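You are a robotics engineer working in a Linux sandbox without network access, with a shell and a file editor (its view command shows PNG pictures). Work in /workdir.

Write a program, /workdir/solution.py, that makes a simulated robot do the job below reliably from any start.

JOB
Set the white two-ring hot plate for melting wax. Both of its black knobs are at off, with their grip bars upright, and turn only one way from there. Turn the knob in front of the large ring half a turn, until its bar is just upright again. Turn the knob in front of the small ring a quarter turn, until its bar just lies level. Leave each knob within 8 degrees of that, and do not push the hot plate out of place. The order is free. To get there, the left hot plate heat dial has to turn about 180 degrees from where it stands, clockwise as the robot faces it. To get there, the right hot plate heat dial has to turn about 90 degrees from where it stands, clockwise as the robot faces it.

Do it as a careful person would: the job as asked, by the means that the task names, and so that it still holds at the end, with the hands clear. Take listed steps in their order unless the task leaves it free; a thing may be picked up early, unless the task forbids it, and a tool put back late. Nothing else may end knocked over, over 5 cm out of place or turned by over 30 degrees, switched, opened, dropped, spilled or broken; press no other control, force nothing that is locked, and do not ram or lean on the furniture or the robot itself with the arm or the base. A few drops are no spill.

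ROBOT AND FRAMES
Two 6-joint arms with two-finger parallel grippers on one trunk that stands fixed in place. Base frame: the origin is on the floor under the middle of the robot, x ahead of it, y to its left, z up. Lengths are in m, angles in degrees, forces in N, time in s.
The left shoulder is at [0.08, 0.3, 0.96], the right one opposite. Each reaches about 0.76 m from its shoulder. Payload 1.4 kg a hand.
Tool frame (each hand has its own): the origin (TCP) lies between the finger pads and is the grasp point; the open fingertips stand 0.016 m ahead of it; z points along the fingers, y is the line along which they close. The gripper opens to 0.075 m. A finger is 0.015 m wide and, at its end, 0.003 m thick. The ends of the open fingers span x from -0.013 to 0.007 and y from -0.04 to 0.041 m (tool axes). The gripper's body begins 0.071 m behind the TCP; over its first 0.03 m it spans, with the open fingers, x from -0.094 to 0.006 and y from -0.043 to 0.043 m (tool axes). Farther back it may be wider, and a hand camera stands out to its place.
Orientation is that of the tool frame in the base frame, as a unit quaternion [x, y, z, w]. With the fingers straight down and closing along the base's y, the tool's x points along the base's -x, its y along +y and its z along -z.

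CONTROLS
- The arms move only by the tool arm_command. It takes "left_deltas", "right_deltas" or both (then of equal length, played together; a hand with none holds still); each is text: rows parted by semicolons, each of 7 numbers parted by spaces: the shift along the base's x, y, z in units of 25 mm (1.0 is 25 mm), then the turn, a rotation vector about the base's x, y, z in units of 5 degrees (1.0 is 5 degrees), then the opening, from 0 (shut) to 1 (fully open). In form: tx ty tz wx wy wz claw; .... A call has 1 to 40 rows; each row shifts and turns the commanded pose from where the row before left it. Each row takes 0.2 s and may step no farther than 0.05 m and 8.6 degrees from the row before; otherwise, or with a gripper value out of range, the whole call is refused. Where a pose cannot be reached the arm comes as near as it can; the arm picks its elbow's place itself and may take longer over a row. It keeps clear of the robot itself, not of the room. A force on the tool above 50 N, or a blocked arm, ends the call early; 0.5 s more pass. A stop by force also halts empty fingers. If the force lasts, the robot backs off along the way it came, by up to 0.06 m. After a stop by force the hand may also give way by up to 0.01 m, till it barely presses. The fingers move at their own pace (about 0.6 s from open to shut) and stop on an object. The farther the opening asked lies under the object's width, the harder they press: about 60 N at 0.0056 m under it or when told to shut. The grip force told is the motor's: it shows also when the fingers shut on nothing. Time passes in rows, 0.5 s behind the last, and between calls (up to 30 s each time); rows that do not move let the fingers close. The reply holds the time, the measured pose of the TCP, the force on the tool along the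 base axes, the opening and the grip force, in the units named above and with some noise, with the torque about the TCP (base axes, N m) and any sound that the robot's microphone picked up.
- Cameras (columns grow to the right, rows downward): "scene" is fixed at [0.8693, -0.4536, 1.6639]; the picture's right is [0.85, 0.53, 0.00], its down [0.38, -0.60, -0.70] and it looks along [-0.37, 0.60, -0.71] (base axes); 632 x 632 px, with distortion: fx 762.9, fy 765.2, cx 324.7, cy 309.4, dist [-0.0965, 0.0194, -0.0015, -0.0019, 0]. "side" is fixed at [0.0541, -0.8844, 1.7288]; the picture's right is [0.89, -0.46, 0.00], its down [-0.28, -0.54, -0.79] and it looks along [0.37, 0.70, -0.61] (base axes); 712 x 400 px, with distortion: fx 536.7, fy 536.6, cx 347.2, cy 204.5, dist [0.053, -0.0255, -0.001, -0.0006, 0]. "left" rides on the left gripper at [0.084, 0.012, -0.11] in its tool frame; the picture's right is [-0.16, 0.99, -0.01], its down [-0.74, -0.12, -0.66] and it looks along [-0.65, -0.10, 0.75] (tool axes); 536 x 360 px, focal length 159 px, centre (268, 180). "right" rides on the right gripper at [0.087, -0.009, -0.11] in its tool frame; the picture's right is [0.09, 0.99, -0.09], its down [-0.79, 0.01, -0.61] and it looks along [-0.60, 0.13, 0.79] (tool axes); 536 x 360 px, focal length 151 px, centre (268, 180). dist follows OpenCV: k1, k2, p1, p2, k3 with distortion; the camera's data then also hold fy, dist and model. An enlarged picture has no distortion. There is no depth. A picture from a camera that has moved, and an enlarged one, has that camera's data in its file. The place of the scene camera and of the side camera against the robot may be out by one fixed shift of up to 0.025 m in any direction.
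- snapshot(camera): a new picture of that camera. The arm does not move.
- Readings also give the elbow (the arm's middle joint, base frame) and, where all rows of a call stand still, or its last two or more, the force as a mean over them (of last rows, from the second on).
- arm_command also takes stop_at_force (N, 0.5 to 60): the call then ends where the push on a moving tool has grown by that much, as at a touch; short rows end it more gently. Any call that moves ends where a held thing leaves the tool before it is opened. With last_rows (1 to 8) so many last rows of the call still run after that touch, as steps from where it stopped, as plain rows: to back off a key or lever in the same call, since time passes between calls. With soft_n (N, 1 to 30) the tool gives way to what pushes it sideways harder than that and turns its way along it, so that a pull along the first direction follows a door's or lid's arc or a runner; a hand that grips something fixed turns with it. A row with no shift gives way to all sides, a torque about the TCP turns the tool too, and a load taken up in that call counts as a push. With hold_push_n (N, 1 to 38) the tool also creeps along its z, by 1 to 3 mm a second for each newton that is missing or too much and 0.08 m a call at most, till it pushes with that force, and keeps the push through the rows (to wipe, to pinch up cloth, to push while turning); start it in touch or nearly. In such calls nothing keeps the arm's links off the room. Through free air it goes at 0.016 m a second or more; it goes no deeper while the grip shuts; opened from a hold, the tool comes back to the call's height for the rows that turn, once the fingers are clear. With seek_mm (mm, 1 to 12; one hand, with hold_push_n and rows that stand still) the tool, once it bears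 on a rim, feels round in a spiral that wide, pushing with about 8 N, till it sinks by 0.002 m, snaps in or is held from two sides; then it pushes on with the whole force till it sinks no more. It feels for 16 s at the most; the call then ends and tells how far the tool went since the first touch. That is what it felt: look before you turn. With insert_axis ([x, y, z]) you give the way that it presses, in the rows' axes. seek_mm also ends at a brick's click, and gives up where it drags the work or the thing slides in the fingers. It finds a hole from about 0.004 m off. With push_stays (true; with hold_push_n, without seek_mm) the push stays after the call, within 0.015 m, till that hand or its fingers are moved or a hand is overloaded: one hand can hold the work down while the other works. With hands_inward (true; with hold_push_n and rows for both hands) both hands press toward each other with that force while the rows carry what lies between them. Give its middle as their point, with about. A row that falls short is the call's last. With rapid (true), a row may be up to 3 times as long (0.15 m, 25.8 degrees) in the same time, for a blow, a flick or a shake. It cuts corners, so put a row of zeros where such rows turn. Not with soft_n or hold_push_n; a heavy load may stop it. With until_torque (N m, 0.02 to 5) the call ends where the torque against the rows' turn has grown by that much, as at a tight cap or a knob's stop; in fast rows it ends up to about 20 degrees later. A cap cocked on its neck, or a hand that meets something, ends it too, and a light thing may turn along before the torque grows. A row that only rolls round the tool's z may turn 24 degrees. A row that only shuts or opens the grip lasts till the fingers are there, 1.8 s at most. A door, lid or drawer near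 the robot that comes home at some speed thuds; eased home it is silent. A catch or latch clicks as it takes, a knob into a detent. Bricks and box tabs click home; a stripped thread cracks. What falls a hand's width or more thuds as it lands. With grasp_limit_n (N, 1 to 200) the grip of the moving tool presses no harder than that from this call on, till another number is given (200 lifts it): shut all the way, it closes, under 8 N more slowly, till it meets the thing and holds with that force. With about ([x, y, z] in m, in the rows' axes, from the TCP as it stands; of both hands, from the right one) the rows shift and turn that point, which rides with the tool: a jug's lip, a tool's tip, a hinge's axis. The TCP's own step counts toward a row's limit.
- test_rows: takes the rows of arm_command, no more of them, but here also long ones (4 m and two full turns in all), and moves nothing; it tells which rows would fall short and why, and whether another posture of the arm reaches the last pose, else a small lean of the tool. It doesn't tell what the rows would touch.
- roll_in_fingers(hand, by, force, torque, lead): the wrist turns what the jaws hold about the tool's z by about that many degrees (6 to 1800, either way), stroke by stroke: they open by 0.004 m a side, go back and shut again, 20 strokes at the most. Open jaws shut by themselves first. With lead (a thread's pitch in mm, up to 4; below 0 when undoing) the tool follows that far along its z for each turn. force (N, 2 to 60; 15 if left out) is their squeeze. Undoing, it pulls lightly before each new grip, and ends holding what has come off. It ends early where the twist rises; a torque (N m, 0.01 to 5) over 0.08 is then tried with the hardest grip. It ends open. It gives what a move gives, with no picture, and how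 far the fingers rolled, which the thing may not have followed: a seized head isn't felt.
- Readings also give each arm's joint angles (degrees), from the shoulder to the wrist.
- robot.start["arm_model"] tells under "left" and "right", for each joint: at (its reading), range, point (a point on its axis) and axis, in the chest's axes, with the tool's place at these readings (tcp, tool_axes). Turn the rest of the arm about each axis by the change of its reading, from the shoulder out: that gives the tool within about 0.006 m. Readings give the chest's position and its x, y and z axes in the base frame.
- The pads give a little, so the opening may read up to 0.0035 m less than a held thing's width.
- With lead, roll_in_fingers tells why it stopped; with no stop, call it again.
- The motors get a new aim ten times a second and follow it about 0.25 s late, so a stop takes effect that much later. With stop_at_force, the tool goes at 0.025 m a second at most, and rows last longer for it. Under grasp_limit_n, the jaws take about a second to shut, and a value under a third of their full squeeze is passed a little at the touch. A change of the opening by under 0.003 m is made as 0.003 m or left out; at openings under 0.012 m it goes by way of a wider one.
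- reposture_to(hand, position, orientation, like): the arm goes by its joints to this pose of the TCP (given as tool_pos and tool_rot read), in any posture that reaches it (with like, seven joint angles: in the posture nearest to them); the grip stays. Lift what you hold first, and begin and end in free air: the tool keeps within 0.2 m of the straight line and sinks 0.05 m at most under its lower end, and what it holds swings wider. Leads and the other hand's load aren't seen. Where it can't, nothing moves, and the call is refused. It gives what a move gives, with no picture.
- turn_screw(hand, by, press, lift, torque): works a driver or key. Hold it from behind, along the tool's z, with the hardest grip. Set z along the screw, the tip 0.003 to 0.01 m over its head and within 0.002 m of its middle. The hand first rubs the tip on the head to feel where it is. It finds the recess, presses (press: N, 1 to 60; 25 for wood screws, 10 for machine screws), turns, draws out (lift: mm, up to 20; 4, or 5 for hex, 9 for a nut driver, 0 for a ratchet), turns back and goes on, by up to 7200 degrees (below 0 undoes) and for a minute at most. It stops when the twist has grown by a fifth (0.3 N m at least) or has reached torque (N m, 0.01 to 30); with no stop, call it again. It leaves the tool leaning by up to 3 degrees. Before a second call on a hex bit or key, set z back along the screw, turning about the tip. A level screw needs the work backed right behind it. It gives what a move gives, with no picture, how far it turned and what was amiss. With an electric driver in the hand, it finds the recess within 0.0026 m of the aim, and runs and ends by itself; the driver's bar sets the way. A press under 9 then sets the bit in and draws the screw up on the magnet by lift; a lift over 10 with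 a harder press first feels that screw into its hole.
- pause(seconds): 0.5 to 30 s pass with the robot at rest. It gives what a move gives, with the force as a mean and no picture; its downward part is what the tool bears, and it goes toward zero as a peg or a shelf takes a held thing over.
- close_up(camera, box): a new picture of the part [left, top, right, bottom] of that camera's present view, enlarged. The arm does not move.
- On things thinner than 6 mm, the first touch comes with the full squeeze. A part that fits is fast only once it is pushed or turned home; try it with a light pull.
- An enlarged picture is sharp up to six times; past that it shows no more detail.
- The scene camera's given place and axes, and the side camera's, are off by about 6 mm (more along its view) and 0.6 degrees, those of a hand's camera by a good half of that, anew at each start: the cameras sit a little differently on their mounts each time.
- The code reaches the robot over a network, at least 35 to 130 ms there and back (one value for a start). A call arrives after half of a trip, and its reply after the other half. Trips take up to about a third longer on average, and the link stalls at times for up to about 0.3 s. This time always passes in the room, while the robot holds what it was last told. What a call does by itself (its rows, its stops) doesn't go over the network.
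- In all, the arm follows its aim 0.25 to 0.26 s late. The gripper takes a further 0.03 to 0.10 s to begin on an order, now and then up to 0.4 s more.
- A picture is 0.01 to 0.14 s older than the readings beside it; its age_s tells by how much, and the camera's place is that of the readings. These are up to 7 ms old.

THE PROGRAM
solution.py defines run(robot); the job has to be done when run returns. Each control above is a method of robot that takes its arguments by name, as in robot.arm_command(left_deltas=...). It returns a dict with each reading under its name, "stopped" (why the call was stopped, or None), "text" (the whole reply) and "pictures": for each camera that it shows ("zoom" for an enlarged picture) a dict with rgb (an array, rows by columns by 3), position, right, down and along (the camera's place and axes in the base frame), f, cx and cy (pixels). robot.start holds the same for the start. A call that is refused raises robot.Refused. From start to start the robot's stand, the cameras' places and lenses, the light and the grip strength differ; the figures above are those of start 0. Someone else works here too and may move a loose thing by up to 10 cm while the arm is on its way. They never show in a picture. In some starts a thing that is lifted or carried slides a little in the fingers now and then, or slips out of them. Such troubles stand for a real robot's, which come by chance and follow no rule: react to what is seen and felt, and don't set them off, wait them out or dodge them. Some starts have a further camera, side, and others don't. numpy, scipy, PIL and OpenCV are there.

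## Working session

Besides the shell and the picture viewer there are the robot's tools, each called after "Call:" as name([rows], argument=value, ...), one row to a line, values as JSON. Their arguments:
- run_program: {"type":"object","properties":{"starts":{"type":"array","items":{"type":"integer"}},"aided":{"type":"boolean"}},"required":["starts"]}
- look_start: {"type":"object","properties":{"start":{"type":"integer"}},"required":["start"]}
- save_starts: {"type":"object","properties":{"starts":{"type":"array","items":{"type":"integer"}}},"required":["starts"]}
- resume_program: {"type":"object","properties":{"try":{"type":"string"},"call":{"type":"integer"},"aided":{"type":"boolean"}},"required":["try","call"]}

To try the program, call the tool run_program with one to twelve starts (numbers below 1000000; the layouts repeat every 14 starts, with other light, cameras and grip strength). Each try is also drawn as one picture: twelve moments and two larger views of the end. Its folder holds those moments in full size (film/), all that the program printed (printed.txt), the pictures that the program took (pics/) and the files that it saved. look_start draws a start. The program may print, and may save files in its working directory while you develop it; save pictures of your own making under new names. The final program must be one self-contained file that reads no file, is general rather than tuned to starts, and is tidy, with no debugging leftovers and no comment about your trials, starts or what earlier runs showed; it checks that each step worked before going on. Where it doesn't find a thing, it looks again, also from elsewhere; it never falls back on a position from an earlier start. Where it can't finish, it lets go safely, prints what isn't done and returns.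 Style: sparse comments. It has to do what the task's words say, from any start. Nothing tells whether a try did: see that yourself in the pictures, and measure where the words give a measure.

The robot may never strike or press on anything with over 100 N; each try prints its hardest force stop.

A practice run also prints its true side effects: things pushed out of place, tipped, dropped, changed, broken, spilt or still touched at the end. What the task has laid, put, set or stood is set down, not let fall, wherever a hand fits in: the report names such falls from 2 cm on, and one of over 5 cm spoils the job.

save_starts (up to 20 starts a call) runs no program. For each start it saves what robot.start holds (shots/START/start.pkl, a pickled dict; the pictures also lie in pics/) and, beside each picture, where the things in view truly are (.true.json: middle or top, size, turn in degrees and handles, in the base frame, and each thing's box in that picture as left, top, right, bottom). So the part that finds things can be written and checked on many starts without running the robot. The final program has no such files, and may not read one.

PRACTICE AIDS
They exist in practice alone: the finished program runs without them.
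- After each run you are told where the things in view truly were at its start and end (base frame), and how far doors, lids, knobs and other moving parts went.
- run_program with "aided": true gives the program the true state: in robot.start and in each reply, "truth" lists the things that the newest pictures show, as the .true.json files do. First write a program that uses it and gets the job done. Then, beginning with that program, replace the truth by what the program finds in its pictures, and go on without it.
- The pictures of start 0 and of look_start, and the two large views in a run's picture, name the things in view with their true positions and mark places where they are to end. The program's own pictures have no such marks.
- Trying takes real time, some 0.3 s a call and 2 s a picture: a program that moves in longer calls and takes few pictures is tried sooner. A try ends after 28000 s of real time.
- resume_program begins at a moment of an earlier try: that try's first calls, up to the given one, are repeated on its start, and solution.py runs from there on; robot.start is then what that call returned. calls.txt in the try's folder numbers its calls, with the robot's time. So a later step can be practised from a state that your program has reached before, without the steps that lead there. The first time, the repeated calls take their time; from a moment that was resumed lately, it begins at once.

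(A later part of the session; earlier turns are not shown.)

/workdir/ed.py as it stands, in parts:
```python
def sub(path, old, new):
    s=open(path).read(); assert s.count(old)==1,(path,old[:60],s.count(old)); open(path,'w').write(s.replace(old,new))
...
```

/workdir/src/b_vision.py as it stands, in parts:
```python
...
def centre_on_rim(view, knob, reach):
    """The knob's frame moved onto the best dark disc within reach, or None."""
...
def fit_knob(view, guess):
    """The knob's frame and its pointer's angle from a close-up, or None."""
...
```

View /workdir/v/m1.png

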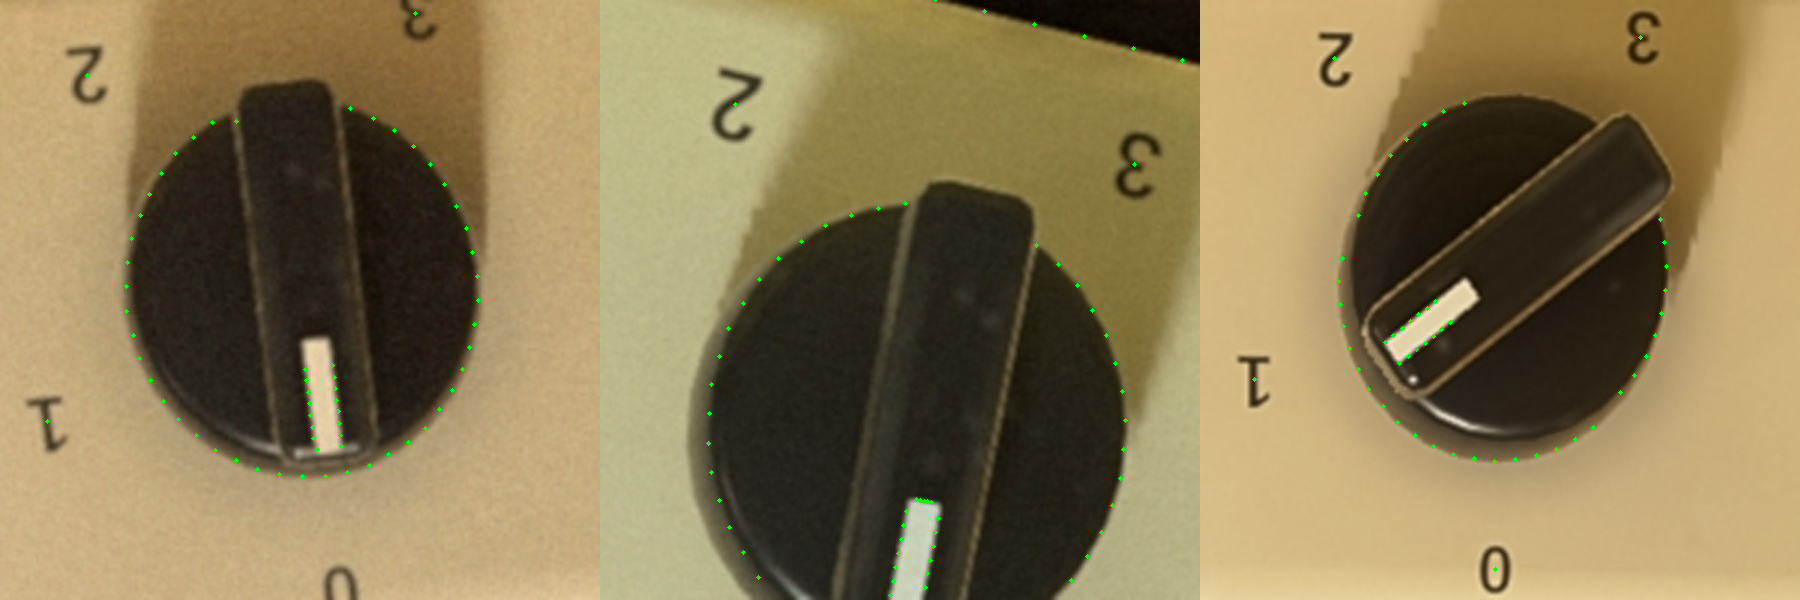

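```bash
cd /workdir && cat build.sh && cat src/a_head.py src/b_vision.py
```

```text
#!/bin/bash
cd /workdir
if [ "$1" = final ]; then cat src/[a-e]_*.py | grep -v '#DBG' | python -c "import sys,re; print(re.sub(r'\n{4,}','\n\n\n',sys.stdin.read()).rstrip())" > solution.py
else cat src/[a-e]_*.py src/z_debug.py > solution.py; fi
python -c "import ast;ast.parse(open('solution.py').read())" && wc -l solution.py
"""Sets the two knobs of the hot plate.

The knobs sit too low for the hand to roll round their axis. So a hand takes each
knob by its rim from obliquely above and turns it in short strokes, while the hand's
camera measures where the knob is and where its pointer stands.
"""
from collections import namedtuple
from contextlib import suppress

import cv2
import numpy as np
from scipy import ndimage
from scipy.optimize import least_squares
from scipy.spatial.transform import Rotation

UP = np.array([0.0, 0.0, 1.0])
GOALS = {"left": 180.0, "right": 90.0}
TOLERANCE = 2.5
LOOKOUTS = [(0.42, 0.22, 1.09), (0.48, 0.14, 1.08), (0.45, 0.27, 1.07), (0.38, 0.06, 1.12)]

# The hot plate in a knob's frame: x right, y up along the panel, z out of the panel.
PANEL_TILT = np.radians(10.4)
KNOB_SPACING = 0.230
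KNOB_HEIGHT = 0.041
RIM_RADIUS, RIM_DEPTH = 0.0161, 0.0120
POINTER = np.array([0.01086, 0.00493, 0.00111, 0.02564])  # middle's radius, half length, half width, depth
NUMERALS = np.array([[-0.0002, 0.0279], [0.0259, 0.0093], [0.0177, -0.0214], [-0.0139, -0.0239]])
PANEL_FOOT = -0.0324

# The gripper in the tool frame; a finger's y counts outward from its pad.
FULL_OPENING, WORK_OPENING = 0.075, 0.048
FINGERTIP = np.array([[-20.8, 0, 0], [-6.8, 0, 16], [4, 0, 16], [4, 2.85, 16], [5.2, 6.7, -10]]) / 1000
FINGER = np.array([[6, 3, 17], [-12, 3, 16], [6, 7, -10], [-30, 6, -11], [-50, 15, -35], [-50, 24, -50],
                   [6, 24, -50], [6, 24, -70], [-94, 24, -50], [-94, 24, -70]]) / 1000
CAMERA, CAMERA_RADIUS = np.array([0.093, 0.008, -0.12]), 0.016
PINCH = np.array([-0.007, 0, 0.016])
GRIP_FORCE = 25

# The pinch point's distance from the panel, and the further way back that clears the rim and the bar.
PINCH_DEPTH, OFF_RIM, OFF_BAR = 0.0055, 0.010, 0.025
GRIP_ROOM = np.array([0.004, 0.003, 0.0021])  # along the closing line, across it, in depth

# How far each joint stays behind its command through friction.
JOINT_SLACK = np.radians([0.19, 0.92, 0.50, 0.33, 0.28, 0.33])


class Failed(Exception):
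    pass


class Lost(Failed):
    pass


class Pose(namedtuple("Pose", "p R")):
    def __matmul__(self, other):
        return Pose(self.p + self.R @ other.p, self.R @ other.R)

    def inverse(self):
        return Pose(-self.R.T @ self.p, self.R.T)

    def apply(self, points):
        return np.asarray(points) @ self.R.T + self.p

    def shifted(self, by):
        return Pose(self.p + by, self.R)


def unit(v):
    return v / np.linalg.norm(v, axis=-1, keepdims=True)


def turn(vector):
    return Rotation.from_rotvec(vector).as_matrix()


def turn_between(a, b):
    return Rotation.from_matrix(b.R @ a.R.T).as_rotvec()


def points(x, y, z):
    return np.stack(np.broadcast_arrays(x, y, z), axis=-1).astype(float)


def clockwise(degrees):
    return turn([0, 0, -np.radians(degrees)])


# ---------------------------------------------------------------- seeing

class View:
    def __init__(self, picture, correction):
        axes = np.column_stack([picture[k] for k in ("right", "down", "along")])
        self.pose = correction @ Pose(np.asarray(picture["position"]), axes)
        self.picture = picture  #DBG
        self.f = picture["f"]
        self.centre = np.array([picture["cx"], picture["cy"]]) - 0.5
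        self.grey = cv2.GaussianBlur(picture["rgb"].astype(np.float32) @ np.float32([0.35, 0.45, 0.2]), (0, 0), 0.8)

    def project(self, places):
        c = (places - self.pose.p) @ self.pose.R
        return self.f * c[..., :2] / np.maximum(c[..., 2:], 1e-4) + self.centre

    def ray(self, pixels):
        xy = (np.asarray(pixels) - self.centre) / self.f
        return unit(points(xy[..., 0], xy[..., 1], 1) @ self.pose.R.T)

    def sample(self, places):
        """Brightness at these places; nan outside the picture."""
        uv = self.project(places)
        return ndimage.map_coordinates(self.grey, [uv[..., 1], uv[..., 0]], order=1, cval=np.nan)

    def tone(self, places):
        return np.log(self.sample(places) + 8)

    def edges(self, places, normals, reach):
        """The sharpest step from dark to light along each normal, and whether it is a clear one."""
        steps = np.arange(-reach - 6e-4, reach + 6e-4, 1e-4)
        profile = self.sample(places[:, None] + steps[:, None] * normals[:, None])
        slope = np.nan_to_num(ndimage.gaussian_filter1d(profile, 1.5, axis=1, order=1))
        i, k = np.arange(len(places)), 6 + slope[:, 6:-6].argmax(axis=1)
        a, b, c = slope[i, k - 1], slope[i, k], slope[i, k + 1]
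        at = steps[k] + 5e-5 * np.clip((c - a) / np.maximum(2 * b - a - c, 1e-6), -1, 1)
        clear = (b >= np.maximum(a, c)) & (profile[i, k + 5] > 1.2 * profile[i, k - 5] + 3)
        return places + at[:, None] * normals, clear


def panel_axes(right):
    right = unit(right)
    front = unit(np.cross(right, UP))
    out = np.cos(PANEL_TILT) * front + np.sin(PANEL_TILT) * np.cross(front, right)
    return np.column_stack([right, np.cross(out, right), out])


def knob_pair(view):
    """Rough frames of the best two dark discs that lie side by side on a light ground, or None."""
    cell = 0.002
    across, down = np.arange(0.4, -0.4, -cell), np.arange(0.0, -0.32, -cell)
    apart = round(KNOB_SPACING / cell)
    ring = [(round(12.5 * np.sin(a)), round(15 * np.cos(a))) for a in np.arange(12) * np.pi / 6]
    found = [(0.55, None)]
    for distance in 0.2 * 1.03 ** np.arange(38):
        plane = view.pose.p + points(distance, across, down[:, None])
        tone = view.tone(plane)
        middle = cv2.blur(np.nan_to_num(tone, nan=6), (11, 11))
        ground = cv2.blur(np.nan_to_num(tone), (3, 3))
        around = np.sort([np.roll(ground, by, (0, 1)) for by in ring], axis=0)
        disc = around[:4].mean(axis=0) - middle
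        score = np.minimum(disc[:, :-apart], ndimage.maximum_filter(disc, (33, 3))[:, apart:])
        for i, j in np.argwhere((score > 0.55) & (score == ndimage.maximum_filter(score, 15))):
            rows, columns = slice(max(i - 20, 0), i + 21), np.arange(max(j - 5, 0), min(j + 6, score.shape[1]))
            pair = [plane[rows, c].reshape(-1, 3)[disc[rows, c].argmax()] for c in (columns, columns + apart)]
            strip = np.percentile(np.nan_to_num(view.tone(np.linspace(*pair, 41)[7:-7])), 25)
            found.append((min(score[i, j], strip - middle[i, j]), np.array(pair)))
    _, pair = max(found, key=lambda entry: entry[0])
    if pair is None:
        return None
    axes = panel_axes(pair[1] - pair[0])
    pair = view.pose.p + (pair - view.pose.p) * KNOB_SPACING / np.linalg.norm(pair[1] - pair[0])
    return [Pose(p - RIM_DEPTH * axes[:, 2], axes) for p in pair]


def rim_outline(view, knob):
    around = np.arange(48) * np.pi / 24
    spokes = points(np.cos(around), np.sin(around), 0)
    eye = knob.inverse().apply(view.pose.p)
    # Seen at a grazing angle the rim's wall mirrors the panel, and its front edge is the outline.
    grazing = (spokes @ eye - RIM_RADIUS) / eye[2]
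    sharp = abs(grazing - 0.14) > 0.06
    outline = spokes * RIM_RADIUS + points(0, 0, np.where(grazing < 0.14, RIM_DEPTH, 0.001))
    return outline[sharp], spokes[sharp]


def centre_on_rim(view, knob, reach):
    """The knob's frame moved onto the best dark disc within reach, or None."""
    cell, pad = 0.0006, 60
    span = round(reach / cell)
    axis = np.arange(-span - pad, span + pad + 1) * cell
    tone = view.tone(knob.apply(points(axis, axis[:, None], RIM_DEPTH)))
    outline, spokes = rim_outline(view, knob)
    eye = knob.inverse().apply(view.pose.p)
    outline = eye + (outline - eye) * (RIM_DEPTH - eye[2]) / (outline[:, 2:] - eye[2])

    def shifted(by):
        j, i = pad + np.round(by[:2] / cell).astype(int)
        return tone[i:i + 2 * span + 1, j:j + 2 * span + 1]

    scales = np.arange(0.84, 1.19, 0.02)
    score = np.array([
        np.mean([np.nan_to_num(np.clip(shifted(p + 0.001 * s) - shifted(p - 0.001 * s), -0.3, 0.7))
                 for p, s in zip(scale * outline, spokes)], axis=0) for scale in scales])
    score = ndimage.gaussian_filter(score, 1, mode="nearest")
    k, i, j = np.unravel_index(score.argmax(), score.shape)
    if score[k, i, j] < 0.2:
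        return None
    seen = knob.apply([axis[pad + j], axis[pad + i], RIM_DEPTH])
    return Pose(view.pose.p + (seen - view.pose.p) / scales[k] - RIM_DEPTH * knob.R[:, 2], knob.R)


def find_pointer(view, knob):
    """Angle of the white stripe on the bar, and its offset from where the knob's frame puts it."""
    middle, length, _, depth = POINTER
    stations = middle + length * np.array([-1.3, -0.8, -0.4, 0, 0.4, 0.8])
    probe = points(np.array([-24, -6, 0, 6, 24]) * 1e-4, stations[:, None], depth)
    axis = np.arange(-8, 9) * 0.0005
    offsets = points(axis, axis[:, None], 0).reshape(-1, 3)
    angles = np.arange(-40, 250, 3.0)
    score = []
    for angle in angles:
        tone = view.tone(knob.apply(probe @ clockwise(angle).T + offsets[:, None, None]))
        stripe = tone[:, 1:, 1:4].min(axis=2)
        sides = stripe - tone[:, 1:, ::4].max(axis=2)
        score.append((sides.mean(axis=1) + sides.min(axis=1) + stripe[:, 0] - tone[:, 0, 2]) / 3)
    score = np.nan_to_num(score)
    i, j = np.unravel_index(score.argmax(), score.shape)
    return (angles[i], offsets[j]) if score[i, j] > 0.15 else None


def pointer_outline():
    middle, length, width, depth = POINTER
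    along, across = middle + length * np.linspace(-0.8, 0.8, 9), width * np.linspace(-0.5, 0.5, 5)
    sides = [(points(s * width, along, depth), [-s, 0, 0]) for s in (-1, 1)]
    sides.append((points(across, middle - length, depth), [0, 1, 0]))
    return np.vstack([p for p, _ in sides]), np.vstack([np.tile(n, (len(p), 1)) for p, n in sides])


def find_numerals(view, knob):
    axis = np.arange(-45, 46) * 2e-4
    found = {}
    for number, (x, y) in enumerate(NUMERALS):
        patch = knob.apply(points(x + axis, y + axis[:, None], 0))
        grey = np.nan_to_num(view.sample(patch))
        ground = ndimage.grey_closing(grey, size=11)
        ink = (ground - grey) / (ground + 8)
        labels, _ = ndimage.label(ink > 0.2, np.ones((3, 3)))
        for label, box in enumerate(ndimage.find_objects(labels), 1):
            tall, wide = (s.stop - s.start for s in box)
            if 18 <= tall <= 29 and 10 <= wide <= 23:
                i, j = ndimage.center_of_mass(ink * (labels == label))
                beside = ground[ndimage.binary_dilation(labels == label, iterations=3)]
                if np.hypot(i - 45, j - 45) < 22 and beside.min() > 0.6 * np.median(beside):
                    found[number] = knob.apply([x + (j - 45) * 2e-4, y + (i - 45) * 2e-4, 0])
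    return found


def match_marks(view, knob, angle, offset, reach):
    """For rim, pointer, panel foot and numerals: model points, normals and where they are seen."""
    def match(model, normals, frame, how_far):
        seen, clear = view.edges(frame.apply(model), normals @ frame.R.T, how_far)
        return model[clear], normals[clear], seen[clear]

    along = np.linspace(-0.06, 0.06, 31)
    numerals = find_numerals(view, knob)
    return [match(*rim_outline(view, knob), knob, reach),
            match(*pointer_outline(), knob @ Pose(offset, clockwise(angle)), 0.0008),
            match(points(along, PANEL_FOOT, 0), points(0 * along, 1, 0), knob, 2 * reach),
            (np.repeat(points(*NUMERALS[list(numerals)].T, 0), 2, axis=0),
             np.tile(np.eye(3)[:2], (len(numerals), 1)),
             np.repeat(np.reshape(list(numerals.values()), (-1, 3)), 2, axis=0))]


def mark_errors(view, marks, knob, angle):
    errors = []
    for (model, normals, seen), spin in zip(marks, (0, angle, 0, 0)):
        back = Pose(knob.p, knob.R @ clockwise(spin)).inverse()
        eye = back.apply(view.pose.p)
        rays = back.apply(seen) - eye
        hits = eye + rays * (model[:, 2:] - eye[2]) / rays[:, 2:]
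        errors.append(((hits - model) * normals).sum(axis=1))
    return errors


def refine(view, marks, knob, angle, guess):
    def varied(x):
        return Pose(knob.p + x[:3] * 1e-3, turn(np.radians(x[3:6])) @ knob.R), angle + x[6]

    def misfit(x):
        pose, spin = varied(x)
        errors = mark_errors(view, marks, pose, spin)
        robust = [weight * np.arcsinh(e / 1.5e-4) for e, weight in zip(errors, (1, 1, 1, 3))]
        return np.concatenate(robust + [np.degrees(turn_between(guess, pose)) / 4])

    return varied(least_squares(misfit, np.zeros(7), loss="soft_l1", max_nfev=40).x)


def fit_knob(view, guess):
    """The knob's frame and its pointer's angle from a close-up, or None."""
    knob = centre_on_rim(view, guess, 0.03)
    for first_reach in (0.0015, 0.002, 0.001):
        pointer = knob and find_pointer(view, knob)
        if pointer is None:
            break
        angle, offset = pointer
        for reach in (first_reach, 0.001, 0.0006):
            marks = match_marks(view, knob, angle, offset, reach)
            knob, angle = refine(view, marks, knob, angle, guess)
            offset = np.zeros(3)
        near = 2.2 * np.linalg.norm(knob.p - view.pose.p) / view.f
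        rim, stripe, foot, numerals = (np.sum(abs(e) < near) for e in mark_errors(view, marks, knob, angle))
        DEBUG.update(marks=marks, counts=(rim, stripe, foot, numerals))  #DBG
        if rim >= 16 and stripe >= 19 and 2 * numerals + foot >= 8:
            return knob, angle
    return None


def finger_outline(view, tool, width):
    places, normals = [], []
    for side in (-1, 1):
        corners = tool.apply((FINGERTIP + [0, width / 2, 0]) * [1, side, 1])
        for a, b, count in zip(corners, corners[1:], (8, 4, 4, 9)):
            places.append(a + (b - a) * np.linspace(0.2, 0.85, count)[:, None])
            normals.append(side * unit(np.cross(b - a, places[-1] - view.pose.p)))
    return np.vstack(places), np.vstack(normals)


def mount_error(view, tool, width):
    """How far the camera sits from its assumed place, told by the fingertips; None if unclear."""
    places, normals = finger_outline(view, tool, width)
    along = unit(tool.p - view.pose.p)
    axes = np.array([tool.R[:, 1], np.cross(along, tool.R[:, 1]), along])
    across, deep = np.arange(-16, 17) * 0.0006, np.arange(-7, 8) * 0.002
    shifts = points(across, across[:, None], deep[:, None, None]).reshape(-1, 1, 3) @ axes
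    step = view.tone(places + shifts + 0.0006 * normals) - view.tone(places + shifts - 0.0006 * normals)
    shift = shifts[np.nan_to_num(np.clip(step, -0.2, 0.5)).mean(axis=1).argmax(), 0]
    for reach in (0.001, 0.0005):
        seen, clear = view.edges(places + shift, normals, reach)
        tangents = np.cross(normals, places - view.pose.p)
        sheets = unit(np.cross(seen - view.pose.p, tangents))
        fit = least_squares(lambda x: clear * ((places + x * 1e-3 - seen) * sheets).sum(axis=1) / 1e-4,
                            shift * 1e3, loss="cauchy")
        shift = fit.x * 1e-3
    matched = (clear & (abs(fit.fun) < 4)).reshape(2, -1).mean(axis=1)
    DEBUG.update(seen=seen, clear=clear, res=fit.fun, matched=matched, shift=-shift @ tool.R)  #DBG
    return -shift @ tool.R if matched.min() >= 0.6 and matched.mean() >= 0.75 else None


DEBUG = {}  #DBG
```

```bash
cd /workdir && cat src/c_arm.py src/d_plan.py
```

```text
# ---------------------------------------------------------------- moving

class Links:
    """The arm's geometry. Joints: yaw, shoulder, elbow, wrist pitch, wrist yaw, roll."""

    def __init__(self, start, side):
        model = start["arm_model"][side]
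        joints, axis = np.array(model["point"]) + start["chest position"], np.array(model["axis"][6])
        wrist = joints[6] + axis * ((joints[5] - joints[6]) @ axis)
        self.root = np.append(joints[0, :2], joints[1, 2])
        self.neck = np.linalg.norm((joints[1] - joints[0])[:2])
        self.lengths = np.linalg.norm(np.diff([joints[1], joints[3], joints[4], wrist], axis=0), axis=1)
        self.wrist = np.array(model["tool_axes"]) @ (wrist - model["tcp"] - start["chest position"])

    def pose(self, q):
        pitches = np.cumsum(q[1:4])
        out = self.neck + self.lengths @ np.sin(pitches)
        R = turn(q[0] * UP) @ Rotation.from_euler("YXZ", [pitches[2], q[4], q[5]]).as_matrix()
        wrist = self.root + [out * np.cos(q[0]), out * np.sin(q[0]), self.lengths @ np.cos(pitches)]
        return Pose(wrist - R @ self.wrist, R)

    def solve(self, tool):
        """Joint angles for this pose, and how much reach is left there."""
        upper, fore, last = self.lengths
        wrist = tool.apply(self.wrist) - self.root
        yaw = np.arctan2(wrist[1], wrist[0])
        pitch, swing, roll = Rotation.from_matrix(turn(-yaw * UP) @ tool.R).as_euler("YXZ")
        pitch %= 2 * np.pi
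        out = np.hypot(*wrist[:2]) - self.neck - last * np.sin(pitch)
        high = wrist[2] - last * np.cos(pitch)
        elbow = np.arccos(np.clip((out ** 2 + high ** 2 - upper ** 2 - fore ** 2) / (2 * upper * fore), -1, 1))
        shoulder = np.arctan2(out, high) - np.arctan2(fore * np.sin(elbow), upper + fore * np.cos(elbow))
        q = np.array([yaw, shoulder, elbow, pitch - shoulder - elbow, swing, roll])
        return q, upper + fore - np.hypot(out, high)


class Arm:
    """One arm. Pictures are placed as if the hand stood at its goal, so its lag and sag cancel out."""

    def __init__(self, robot, side):
        self.robot, self.side = robot, side
        self.links = Links(robot.start, side)
        self.opening = FULL_OPENING
        self.mount, self.calibrated = np.zeros(3), False
        self.read(robot.start)
        self.home = self.pose
        self.start_afresh()

    def read(self, reply):
        self.pose = Pose(np.array(reply[f"{self.side}_tool_pos"]),
                         Rotation.from_quat(reply[f"{self.side}_tool_rot"]).as_matrix())
        self.width = reply[f"{self.side}_gripper_width"]
        self.reply = reply  #DBG

    def start_afresh(self):
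        self.aim = self.goal = self.pose
        self.lead = np.zeros(6)

    def first_in_reach(self, poses):
        for pose in poses:
            if self.links.solve(pose)[1] > 0.02:
                return pose
        raise Failed("it is out of reach")

    def row_to(self, goal):
        """One row that aims past the goal by as much as the moving joints lag."""
        q = self.links.solve(goal)[0]
        moved = q - self.links.solve(self.goal)[0]
        self.lead = np.clip(self.lead + 3 * moved, -JOINT_SLACK, JOINT_SLACK)
        aim = goal @ self.links.pose(q).inverse() @ self.links.pose(q + self.lead)
        row = [*(aim.p - self.aim.p) / 0.025, *np.degrees(turn_between(self.aim, aim)) / 5,
               self.opening / FULL_OPENING]
        self.aim, self.goal = aim, goal
        return " ".join(f"{x:.5f}" for x in row)

    def follow(self, goals, **options):
        rows = [self.row_to(goal) for goal in goals]
        for first in range(0, len(rows), 40):
            reply = self.robot.arm_command(**{f"{self.side}_deltas": ";".join(rows[first:first + 40])}, **options)
            self.read(reply)
            if reply["stopped"] or "out of reach" in reply["text"]:
                print(reply["text"])  #DBG
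                self.start_afresh()
                raise Failed(f"the {self.side} arm fell short ({reply['stopped'] or 'out of reach'})")

    def move(self, *stations, step=0.02, **options):
        goals = [self.goal]
        for station in stations:
            last = goals[-1]
            shift, spin = station.p - last.p, turn_between(last, station)
            count = int(max(np.linalg.norm(shift) / step, np.linalg.norm(spin) / np.radians(5))) + 1
            goals += [Pose(last.p + k * shift, turn(k * spin) @ last.R) for k in np.arange(1, count + 1) / count]
        self.follow(goals[1:] + goals[-1:], **options)
        log(self, "move")  #DBG

    def set_opening(self, opening):
        self.opening = opening
        self.follow([self.goal] * 4, grasp_limit_n=GRIP_FORCE)
        log(self, "fingers")  #DBG

    def view(self, picture, read_pose):
        return View(picture, self.goal @ Pose(self.mount, np.eye(3)) @ read_pose.inverse())

    def snapshot(self):
        return self.view(self.robot.snapshot(camera=self.side)["pictures"][self.side], self.pose)

    def close_up(self, place, radius):
        wide = self.view(self.robot.start["pictures"][self.side], self.home)
        size = np.array(wide.grey.shape[::-1])
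        half = size * np.clip(radius * wide.f / np.linalg.norm(place - wide.pose.p) / size[1], 1 / 12, 0.49)
        middle = np.clip(wide.project(place), half, size - half)
        reply = self.robot.close_up(camera=self.side, box=[int(x) for x in (*(middle - half), *(middle + half))])
        DEBUG["truth"] = reply.get("truth"); DEBUG["keys"] = list(reply)  #DBG
        return self.view(reply["pictures"]["zoom"], self.pose)


# ---------------------------------------------------------------- planning

Plan = namedtuple("Plan", "merit tilt first last back")


def grip_pose(tilt, roll, back=0.0):
    """The tool in the knob's frame, leaning off its axis toward the side that lies roll degrees from up."""
    R = clockwise(roll) @ turn([-np.radians(tilt), 0, 0]) @ np.array([[0, -1, 0], [-1, 0, 0], [0, 0, -1.0]])
    return Pose(np.array([0, 0, PINCH_DEPTH + back]) - R @ PINCH, R)


def clearance(tool, side):
    """Least room between the hand, given in the knob's frame, and the counter with what stands on it."""
    def outside(a, b):
        return np.where((a > 0) & (b > 0), np.hypot(a, b), np.maximum(a, b))

    around = np.arange(8) * np.pi / 4
    body = points(-0.044 + 0.029 * np.cos(around), 0.029 * np.sin(around), np.array([[-0.1], [-0.14], [-0.19]]))
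    finger = FINGER + [0, WORK_OPENING / 2, 0]
    camera = CAMERA * [1, 1 if side == "left" else -1, 1]
    hull = np.vstack([finger, finger * [1, -1, 1], *body, camera])
    radii = np.append(np.zeros(len(hull) - 1), CAMERA_RADIUS)
    right, high, front = (tool.apply(hull) @ turn([PANEL_TILT, 0, 0]) + [0, KNOB_HEIGHT, 0]).T
    counter = high - radii
    flat_things = outside(0.112 - front, high - 0.023) - radii
    housing = outside(tool.apply(hull)[:, 2], high - 0.075)[np.linalg.norm(hull, axis=1) > 0.05]
    pan = outside(np.hypot(front + 0.141, right) - 0.105, high - 0.2)
    return min(room.min() for room in (counter, flat_things, housing, pan))


def plan_strokes(arm, knob):
    """The lean and the range of roll with the best blend of long strokes and room to spare."""
    rolls = np.arange(knob.least_roll, 81, 5)
    plans = [Plan(0, 0, 0, 0, 0)]
    for tilt in range(14, 35):
        reach = [arm.links.solve(knob.hand(tilt, roll))[1] for roll in rolls]
        held, off_rim, off_bar = ([clearance(grip_pose(tilt, roll, back), arm.side) for roll in rolls]
                                  for back in (0, OFF_RIM, OFF_BAR))
        room = np.min([reach, held, off_rim], axis=0)
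        for i in range(len(rolls)):
            for j in range(i + 3, min(i + 14, len(rolls))):
                least = min(room[i:j + 1].min(), 0.014)
                if least > 0.004:
                    back = OFF_BAR if min(off_bar[i:j + 1]) > 0.008 else OFF_RIM
                    plans.append(Plan(least ** 1.5 * (j - i - 1), tilt, rolls[i], rolls[j], back))
    return max(plans, key=lambda plan: (plan.merit, plan.tilt, -abs(plan.first + plan.last)))
```

```bash
cd /workdir && cat src/e_task.py src/z_debug.py; cat brief.py ed.py t16.py
```

```text
# ---------------------------------------------------------------- the job

class Knob:
    def __init__(self, name):
        self.name, self.goal = name, GOALS[name]
        self.least_roll = -25 if name == "left" else -60  # keeps the wrist off the wall beside the hot plate
        self.frame = self.angle = None
        self.sightings = []

    def place(self, frame, roll=None):
        """The arm misreads its pose, so the knob seems to lie elsewhere for each roll of the hand."""
        moved = roll is None or np.linalg.norm(frame.p - self.seen_from(roll).p) > 0.015
        others = [] if moved else [s for s in self.sightings if abs(s[0] - roll) > 12]
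        self.sightings = [] if roll is None else others[-1:] + [(roll, *frame.p)]
        self.frame = frame

    def seen_from(self, roll):
        if roll is None or not self.sightings:
            return self.frame
        rolls, *coordinates = np.transpose(sorted(self.sightings))
        return Pose(np.array([np.interp(roll, rolls, c) for c in coordinates]), self.frame.R)

    def hand(self, tilt, roll, back=0.0):
        return self.seen_from(roll) @ grip_pose(tilt, roll, back)

    def arc(self, tilt, start, end, back, step):
        return [self.hand(tilt, roll, back) for roll in np.linspace(start, end, int(abs(end - start) / step) + 2)]


def lookout(x, y, z, tilt=30):
    return Pose(np.array([x, y, z]), panel_axes(np.array([0, -1.0, 0])) @ grip_pose(tilt, 0).R)


def measure(arm, knob, roll=None):
    """Reads the knob's place and angle in a close-up."""
    guess = knob.seen_from(roll)
    for radius in (0.04, 0.08, 0.05):
        view = arm.close_up(guess.apply([0, 0, RIM_DEPTH]), radius)
        if radius > 0.06:
            guess = centre_on_rim(view, guess, 0.065) or guess
            continue
        fit = fit_knob(view, guess)
        record(arm, knob, view, guess, fit, roll)  #DBG
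        if fit:
            knob.place(fit[0], roll)
            knob.angle = fit[1]
            return
    raise Lost("it was lost from sight")


def face(arm, knob):
    spot = lookout(knob.frame.p[0] - 0.14, knob.frame.p[1], 1.04, tilt=22)
    nearer = unit((arm.links.root - spot.p) * [1, 1, 0])
    arm.move(arm.first_in_reach(spot.shifted(by * nearer) for by in np.arange(0, 0.15, 0.01)))
    measure(arm, knob)


def find_knobs(arm, knobs, wanted):
    """Spots the two knobs from afar, then makes sure of each from straight in front, the wanted one last."""
    for place in LOOKOUTS:
        arm.move(lookout(*place))
        pair = knob_pair(arm.snapshot())
        print("look", pair and [k.p for k in pair])  #DBG
        if pair is None:
            continue
        with suppress(Lost):
            for knob, frame in sorted(zip(knobs, pair), key=lambda entry: entry[0] is wanted):
                knob.place(frame)
                face(arm, knob)
            gap = knobs[1].frame.p - knobs[0].frame.p
            print("gap", [gap @ knob.frame.R for knob in knobs])  #DBG
            if all(np.linalg.norm(gap - KNOB_SPACING * knob.frame.R[:, 0]) < 0.04 for knob in knobs):
                return
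    raise Failed("the knobs were not found")


def calibrate(arm, knob):
    """Finds out where the camera sits by looking at the fingertips against the white panel."""
    def go(shift, step):
        arm.move(arm.first_in_reach(knob.hand(31, roll, back).shifted(shift) for roll in range(0, 71, 10)
                                    for back in np.linspace(0.04, 0.09, 6)), step=step)

    go([-0.01, 0, 0.02], 0.02)
    measure(arm, knob)
    for aside, lift in ((0, 0.003), (0.012, 0.001), (-0.012, 0.008), (0, 0.015)):
        go([0, aside, lift], 0.006)
        view = arm.close_up(arm.goal.p, 0.035)
        error = mount_error(view, arm.goal, arm.width)
        print("  mount", error is not None, DEBUG["shift"] * 1000, DEBUG["matched"]); record(arm, knob, view, knob.frame, None, "mount")  #DBG
        if error is not None:
            arm.mount, arm.calibrated = error, True
            measure(arm, knob)
            return
    raise Failed("the fingertips were not seen")


def approach(arm, knob):
    """Comes up to the knob in steps, looking at each, and ends at the first roll of the returned plan."""
    arm.opening = WORK_OPENING
    if not arm.calibrated:
        calibrate(arm, knob)
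    for back, lift in ((0.06, 0.035), (OFF_BAR, 0.01)):
        plan = plan_strokes(arm, knob)
        print("plan", arm.side, plan)  #DBG
        if not plan.merit:
            raise Failed("it is out of reach")
        roll = np.clip(0, plan.first, plan.last)
        arm.move(knob.hand(plan.tilt, roll, back).shifted(knob.frame.R @ clockwise(roll) @ [0, lift, 0]), step=0.01)
        measure(arm, knob)
    closer = plan_strokes(arm, knob)
    plan = closer if closer.merit else plan
    print("plan", arm.side, plan)  #DBG
    for roll in (plan.last, plan.first) if plan.back == OFF_BAR else (plan.first,):
        arm.move(knob.hand(plan.tilt, roll, OFF_BAR))
        measure(arm, knob, roll)
    return plan


def line_up(arm, knob, tilt, roll):
    """Brings the open fingers round the rim. Each step ends going forward, so that friction acts alike."""
    def advance(back):
        arm.move(knob.hand(tilt, roll, back + OFF_RIM / 2), knob.hand(tilt, roll, back), step=0.002)
        measure(arm, knob, roll)
        error = knob.frame.inverse().apply(arm.goal.apply(PINCH)) - [0, 0, PINCH_DEPTH + back]
        return max(abs(error @ clockwise(roll)) / GRIP_ROOM)

    measure(arm, knob, roll)
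    for back, leeway in ((OFF_RIM / 2, 2.0), (0.0, 1.0)):
        if not any(advance(back) < leeway + 0.1 * tries for tries in range(6)):
            raise Failed("the fingers could not be lined up with it")
        print("LINED", back)  #DBG


def twist(arm, knob, tilt, start, end):
    arm.set_opening(0)
    if abs(arm.width - 2 * RIM_RADIUS) > 0.004:
        raise Failed("the fingers missed its rim")
    arm.move(*knob.arc(tilt, start, end, 0.0, 2.5))
    arm.set_opening(WORK_OPENING)
    measure(arm, knob, end)


def set_knob(arm, knob):
    _, tilt, first, last, back = approach(arm, knob)
    roll, misses = first, 0
    for _ in range(25):
        remaining = knob.goal - knob.angle
        if abs(remaining) <= TOLERANCE or misses == 3:
            break
        size = min(abs(remaining), last - first)
        start = np.clip(-size / 2, first, last - size) + size * (remaining < 0)
        arm.move(*knob.arc(tilt, roll, start, back, 4), knob.hand(tilt, start, OFF_RIM), step=0.006)
        line_up(arm, knob, tilt, start)
        roll = np.clip(start + knob.goal - knob.angle, first, last)
        before = knob.angle  #DBG
        twist(arm, knob, tilt, start, roll)
        print("STROKE %s asked %.1f got %.1f -> %.1f" % (knob.name, roll - start, knob.angle - before, knob.angle))  #DBG
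        misses = misses + 1 if abs(remaining) - abs(knob.goal - knob.angle) < 0.2 * size else 0
    rest = np.clip(0, first, last)
    arm.move(*knob.arc(tilt, roll, rest, back, 4), knob.hand(tilt, rest, OFF_BAR).shifted(0.004 * UP), step=0.006)
    measure(arm, knob, rest)
    if abs(knob.goal - knob.angle) > 2 * TOLERANCE:
        raise Failed(f"it stands at {knob.angle:.0f} degrees")


def stand_by(arm):
    """Lets go, backs away from the hot plate and waits above the counter's edge."""
    if arm.opening < WORK_OPENING:
        arm.set_opening(WORK_OPENING)
    if arm.goal.p[0] > 0.5 and arm.goal.p[2] < 1.02:
        clear = arm.goal.shifted([-0.012, 0, 0.003])
        arm.move(clear, clear.shifted([-0.016, 0, 0.012]), step=0.005)
        arm.move(arm.goal.shifted([-0.07, 0, 0.07]))
    x, y, z = LOOKOUTS[0]
    arm.move(arm.goal.shifted(max(1.01 - arm.goal.p[2], 0) * UP), lookout(x, y if arm.side == "left" else -y, z))


def attempt(left, right, knobs, knob):
    """The left arm looks, and does the work too unless the right one reaches the knob far better."""
    arm = left
    try:
        stand_by(left)
        find_knobs(left, knobs, knob)
        if plan_strokes(right, knob).merit > 3 * plan_strokes(left, knob).merit:
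            stand_by(left)
            arm = right
            stand_by(right)
            face(right, knob)
        set_knob(arm, knob)
    finally:
        stand_by(arm)


def run(robot):
    left, right = Arm(robot, "left"), Arm(robot, "right")
    knobs = [Knob(name) for name in GOALS]
    for knob in knobs:
        for _ in range(4):
            try:
                attempt(left, right, knobs, knob)
            except (Failed, robot.Refused) as failure:
                print(f"Trouble with the {knob.name} knob: {failure}.")
            else:
                print(f"The {knob.name} knob is turned by {knob.angle:.0f} degrees.")
                break
        else:
            print(f"The {knob.name} knob is not set.")
    dump()  #DBG


import pickle
np.set_printoptions(precision=4, suppress=True, linewidth=200, legacy="1.25")
RECORDS = []
LINES = []
_print = print


def print(*a):
    line = " ".join(map(str, a))
    LINES.append(line)
    if line.startswith(("The ", "Trouble", "  NOFIT")):
        _print(line)


def log(arm, tag):
    r, h = arm.reply, arm.side
    sound = [l for l in r["text"].splitlines() if "sound" in l.lower() or "click" in l.lower()]
    print(f"  {tag} t{r['clock']} p", arm.pose.p, "err", np.round((arm.pose.p - arm.goal.p) * 1e3, 1),
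          np.round(np.degrees(turn_between(arm.goal, arm.pose)), 1), "dq", np.round(np.degrees(arm.links.solve(arm.pose)[0] - arm.links.solve(arm.goal)[0]), 2), "lead", np.round(np.degrees(arm.lead), 2), "F", r[h + "_wrist_force"], r[h + "_torque"],
          "w", arm.width, r[h + "_gripper_force"], *sound)


def record(arm, knob, view, guess, fit, roll):
    truth = next((t for t in DEBUG.get("truth") or [] if t["name"].startswith(knob.name + " hot plate")), None)
    RECORDS.append(dict(side=arm.side, name=knob.name, tool=tuple(arm.goal), read=tuple(arm.pose), w=arm.width, picture=view.picture, guess=tuple(guess),
                        fit=fit and (tuple(fit[0]), fit[1]), roll=roll, truth=truth, mount=arm.mount))
    if fit:
        print("  SEEN", len(RECORDS) - 1, knob.name, "roll", roll, "angle %.1f" % fit[1], "moved", np.round((fit[0].p - guess.p) @ guess.R * 1e3, 1),
              np.round(np.degrees(turn_between(guess, fit[0])) @ guess.R, 1), "pinch", np.round(fit[0].inverse().apply(arm.goal.apply(PINCH)) * 1e3, 1), DEBUG["counts"])
    elif roll != "mount":
        print("  NOFIT", len(RECORDS) - 1, DEBUG.get("counts"))
    DEBUG.pop("counts", None)


def dump():
    print("keys", DEBUG.get("keys"))
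    open("log.txt", "w").write("\n".join(LINES) + "\n")
    pickle.dump(RECORDS, open("data.pkl", "wb"))
import sys,re
L=open(f'runs/{sys.argv[1]}/log.txt').read().splitlines(); a,b=int(sys.argv[2]),int(sys.argv[3])
for i,l in enumerate(L[a-1:b],a):
    l=re.sub(r'\[ +','[',re.sub(r' +',' ',l)).replace(' ]',']')
    if re.match(r'(left_|right_|chest|clock|left joints)',l): continue
    l=re.sub(r' dq \[[^\]]*\]','',l); l=re.sub(r'roll (-?\d+)\.\d+',r'roll \1',l)
    l=re.sub(r'lead \[([^\]]*)\]',lambda m:''.join('+' if float(x)>0 else '-' for x in m.group(1).split()),l)
    print(i,l[:170])
def sub(path, old, new):
    s=open(path).read(); assert s.count(old)==1,(path,old[:60],s.count(old)); open(path,'w').write(s.replace(old,new))
def between(path, a, b, new):
    s=open(path).read(); i=s.index(a); j=s.index(b,i) if b else len(s); open(path,'w').write(s[:i]+new+s[j:])
H,V,A,P,T,Z=('src/'+f+'.py' for f in 'a_head b_vision c_arm d_plan e_task z_debug'.split())
# far fits from perturbed guesses
import pickle,glob,sys
from multiprocessing import Pool
exec(''.join(open('src/'+f).read() for f in ('a_head.py','b_vision.py')))
cv2.setNumThreads(1)
def view(e): return View(e['picture'],Pose(*e['tool'])@Pose(e['mount'],np.eye(3))@Pose(*e.get('read',e['tool'])).inverse())
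def job(a):
    r,i,e=a; v=view(e); g=Pose(*(e['fit'][0] if e['fit'] else e['guess'])); rng=np.random.default_rng(i); o=[]
    for k in range(5):
        gg=Pose(g.p+g.R@(rng.uniform(-1,1,3)*[.012,.012,.025]),turn(np.radians(rng.uniform(-1,1,3)*[4,7,7]))@g.R)
        f=fit_knob(v,gg); o.append(f and (f[1]-(210-e['truth']['now']),np.linalg.norm(f[0].p-g.p)*1e3,np.degrees(np.linalg.norm(turn_between(g,f[0])))))
    return r,i,o
if __name__=='__main__':
    J=[]
    for r in sorted(sum((glob.glob(f'runs/{a}*/data.pkl') for a in sys.argv[1:]),[])):
        for i,e in enumerate(pickle.load(open(r,'rb'))):
            if e['roll'] is None and e['truth'] and np.linalg.norm(e['tool'][0]-e['guess'][0])>0.125: J.append((r[5:-9],i,e))
    R=Pool().map(job,J); A=np.array([x for _,_,o in R for x in o if x])
    print(len(J),'pictures; fits',len(A),'of',5*len(J),'|angle|,pos,rot pct 50/90/100',np.round(np.percentile(abs(A),[50,90,100],axis=0),1).T.tolist())
    print([(r,i,sum(x is None for x in o)) for r,i,o in R if any(x is None for x in o)])
```

```bash
cd /workdir && rm -rf src_v2 && cp -r src src_v2 && cat t14.py && python - <<'E'
from ed import *
sub(V,'''def fit_knob(view, guess):
''','''def fit_knob(view, guess, strict):
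''')
sub(V,'''    knob = centre_on_rim(view, guess, 0.03)
    for first_reach''','''    knob, rough = centre_on_rim(view, guess, 0.03), None
    for first_reach''')
sub(V,'''        if rim >= 16 and stripe >= 19 and 2 * numerals + foot >= 8:
            return knob, angle
    return None
''','''        if rim >= 16 and stripe >= 13 and 2 * numerals + foot >= 8:
            if stripe >= 19:
                return knob, angle
            rough = knob, angle
    return None if strict else rough
''')
E
sed -i 's/f=fit_knob(v,gg);/f=fit_knob(v,gg,False);/' t16.py; time python t16.py 013_start48 014 015
```

```text
# kinematic dry run: least true clearance and reach per phase
import json,types,glob,sys,inspect,base
exec(''.join(open('src/'+f).read() for f in ('a_head.py','b_vision.py','c_arm.py','d_plan.py','e_task.py')))
from mont import load
_print=print
def print(*a): pass
def log(*a): pass
def dump(): pass
def hull(side):
    around=np.arange(8)*np.pi/4
    body=points(-0.044+0.035*np.cos(around),0.035*np.sin(around),np.array([[-0.1],[-0.14],[-0.19]]))
    f=FINGER+[0,WORK_OPENING/2,0]; H=np.vstack([f,f*[1,-1,1],*body,CAMERA*[1,1 if side=='left' else -1,1]]); return H,np.r_[np.zeros(len(H)-1),0.016]
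def true_clear(tool,side):
    H,rad=hull(side); P=tool.apply(H); o=[]
    for n,r in(('trivet',.09),('kettle base',.09),('kettle base plug',.035),('kettle',.12)):
        t=TT[n]; a=np.hypot(*(P[:,:2]-t['centre'][:2]-[DX,0]).T)-r; b=P[:,2]-t['foot_top_z'][1]
        o.append((np.where((a>0)&(b>0),np.hypot(a,b),np.maximum(a,b))-rad).min())
    return min(o)
def follow(self,goals,**k):
    ph=[f.function for f in inspect.stack()[1:6] if f.function in('stand_by','face','calibrate','approach','line_up','twist','set_knob','find_knobs')][0]
    for g in goals:
        key=CUR[0]+self.side[0]; c=OUT.setdefault(key,{}).setdefault(ph,[1,1]); c[0]=min(c[0],true_clear(g,self.side)); c[1]=min(c[1],self.links.solve(g)[1])
    if self.opening==0: ANG[CUR[0]]-=np.degrees(turn_between(self.goal,goals[-1]))@TRUE[CUR[0]].R[:,2]
    self.goal=self.pose=goals[-1]; self.width=max(self.opening,0.033)
Arm.follow=follow; Arm.snapshot=lambda s:None; Arm.close_up=lambda *a:None
def knob_pair(v): return [TRUE['left'],TRUE['right']]
def mount_error(*a): DEBUG.update(shift=0,matched=0); return np.zeros(3)
def record(*a): pass
def measure(arm,knob,roll=None): knob.place(TRUE[knob.name],roll); knob.angle=ANG[knob.name]
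_att=attempt
def attempt(l,r,ks,k): CUR[0]=k.name; _att(l,r,ks,k)
for s,DX in [(0,0.03),(0,0.02),(0,0.01),(0,0),(10,0.015),(10,0),(9,0),(4,0),(7,0),(1,0)]:
    TT={t['name']:t for f in glob.glob(f'shots/{s}/pics/*.true.json') for t in json.load(open(f))['things']}
    TRUE={n:Pose(np.array(TT[n+' hot plate heat dial']['pivot'])+[DX,0,0],base.frame(TT[n+' hot plate heat dial']['axis'])) for n in GOALS}
    ANG=dict(left=0,right=0); OUT={}; CUR=['']
    run(types.SimpleNamespace(start=load(s),Refused=KeyError))
    for k,v in OUT.items(): _print(s,DX,k,'%.0f'%ANG[k[:-1]],' '.join('%s %d/%d'%(p[:6],c[0]*1e3,c[1]*1e3) for p,c in v.items()))
43 pictures; fits 215 of 215 |angle|,pos,rot pct 50/90/100 [[1.1, 3.0, 10.5], [0.0, 8.2, 25.9], [0.0, 3.3, 7.2]]
[]
real	0m34.242s
user	1m3.075s
sys	0m0.399s
```

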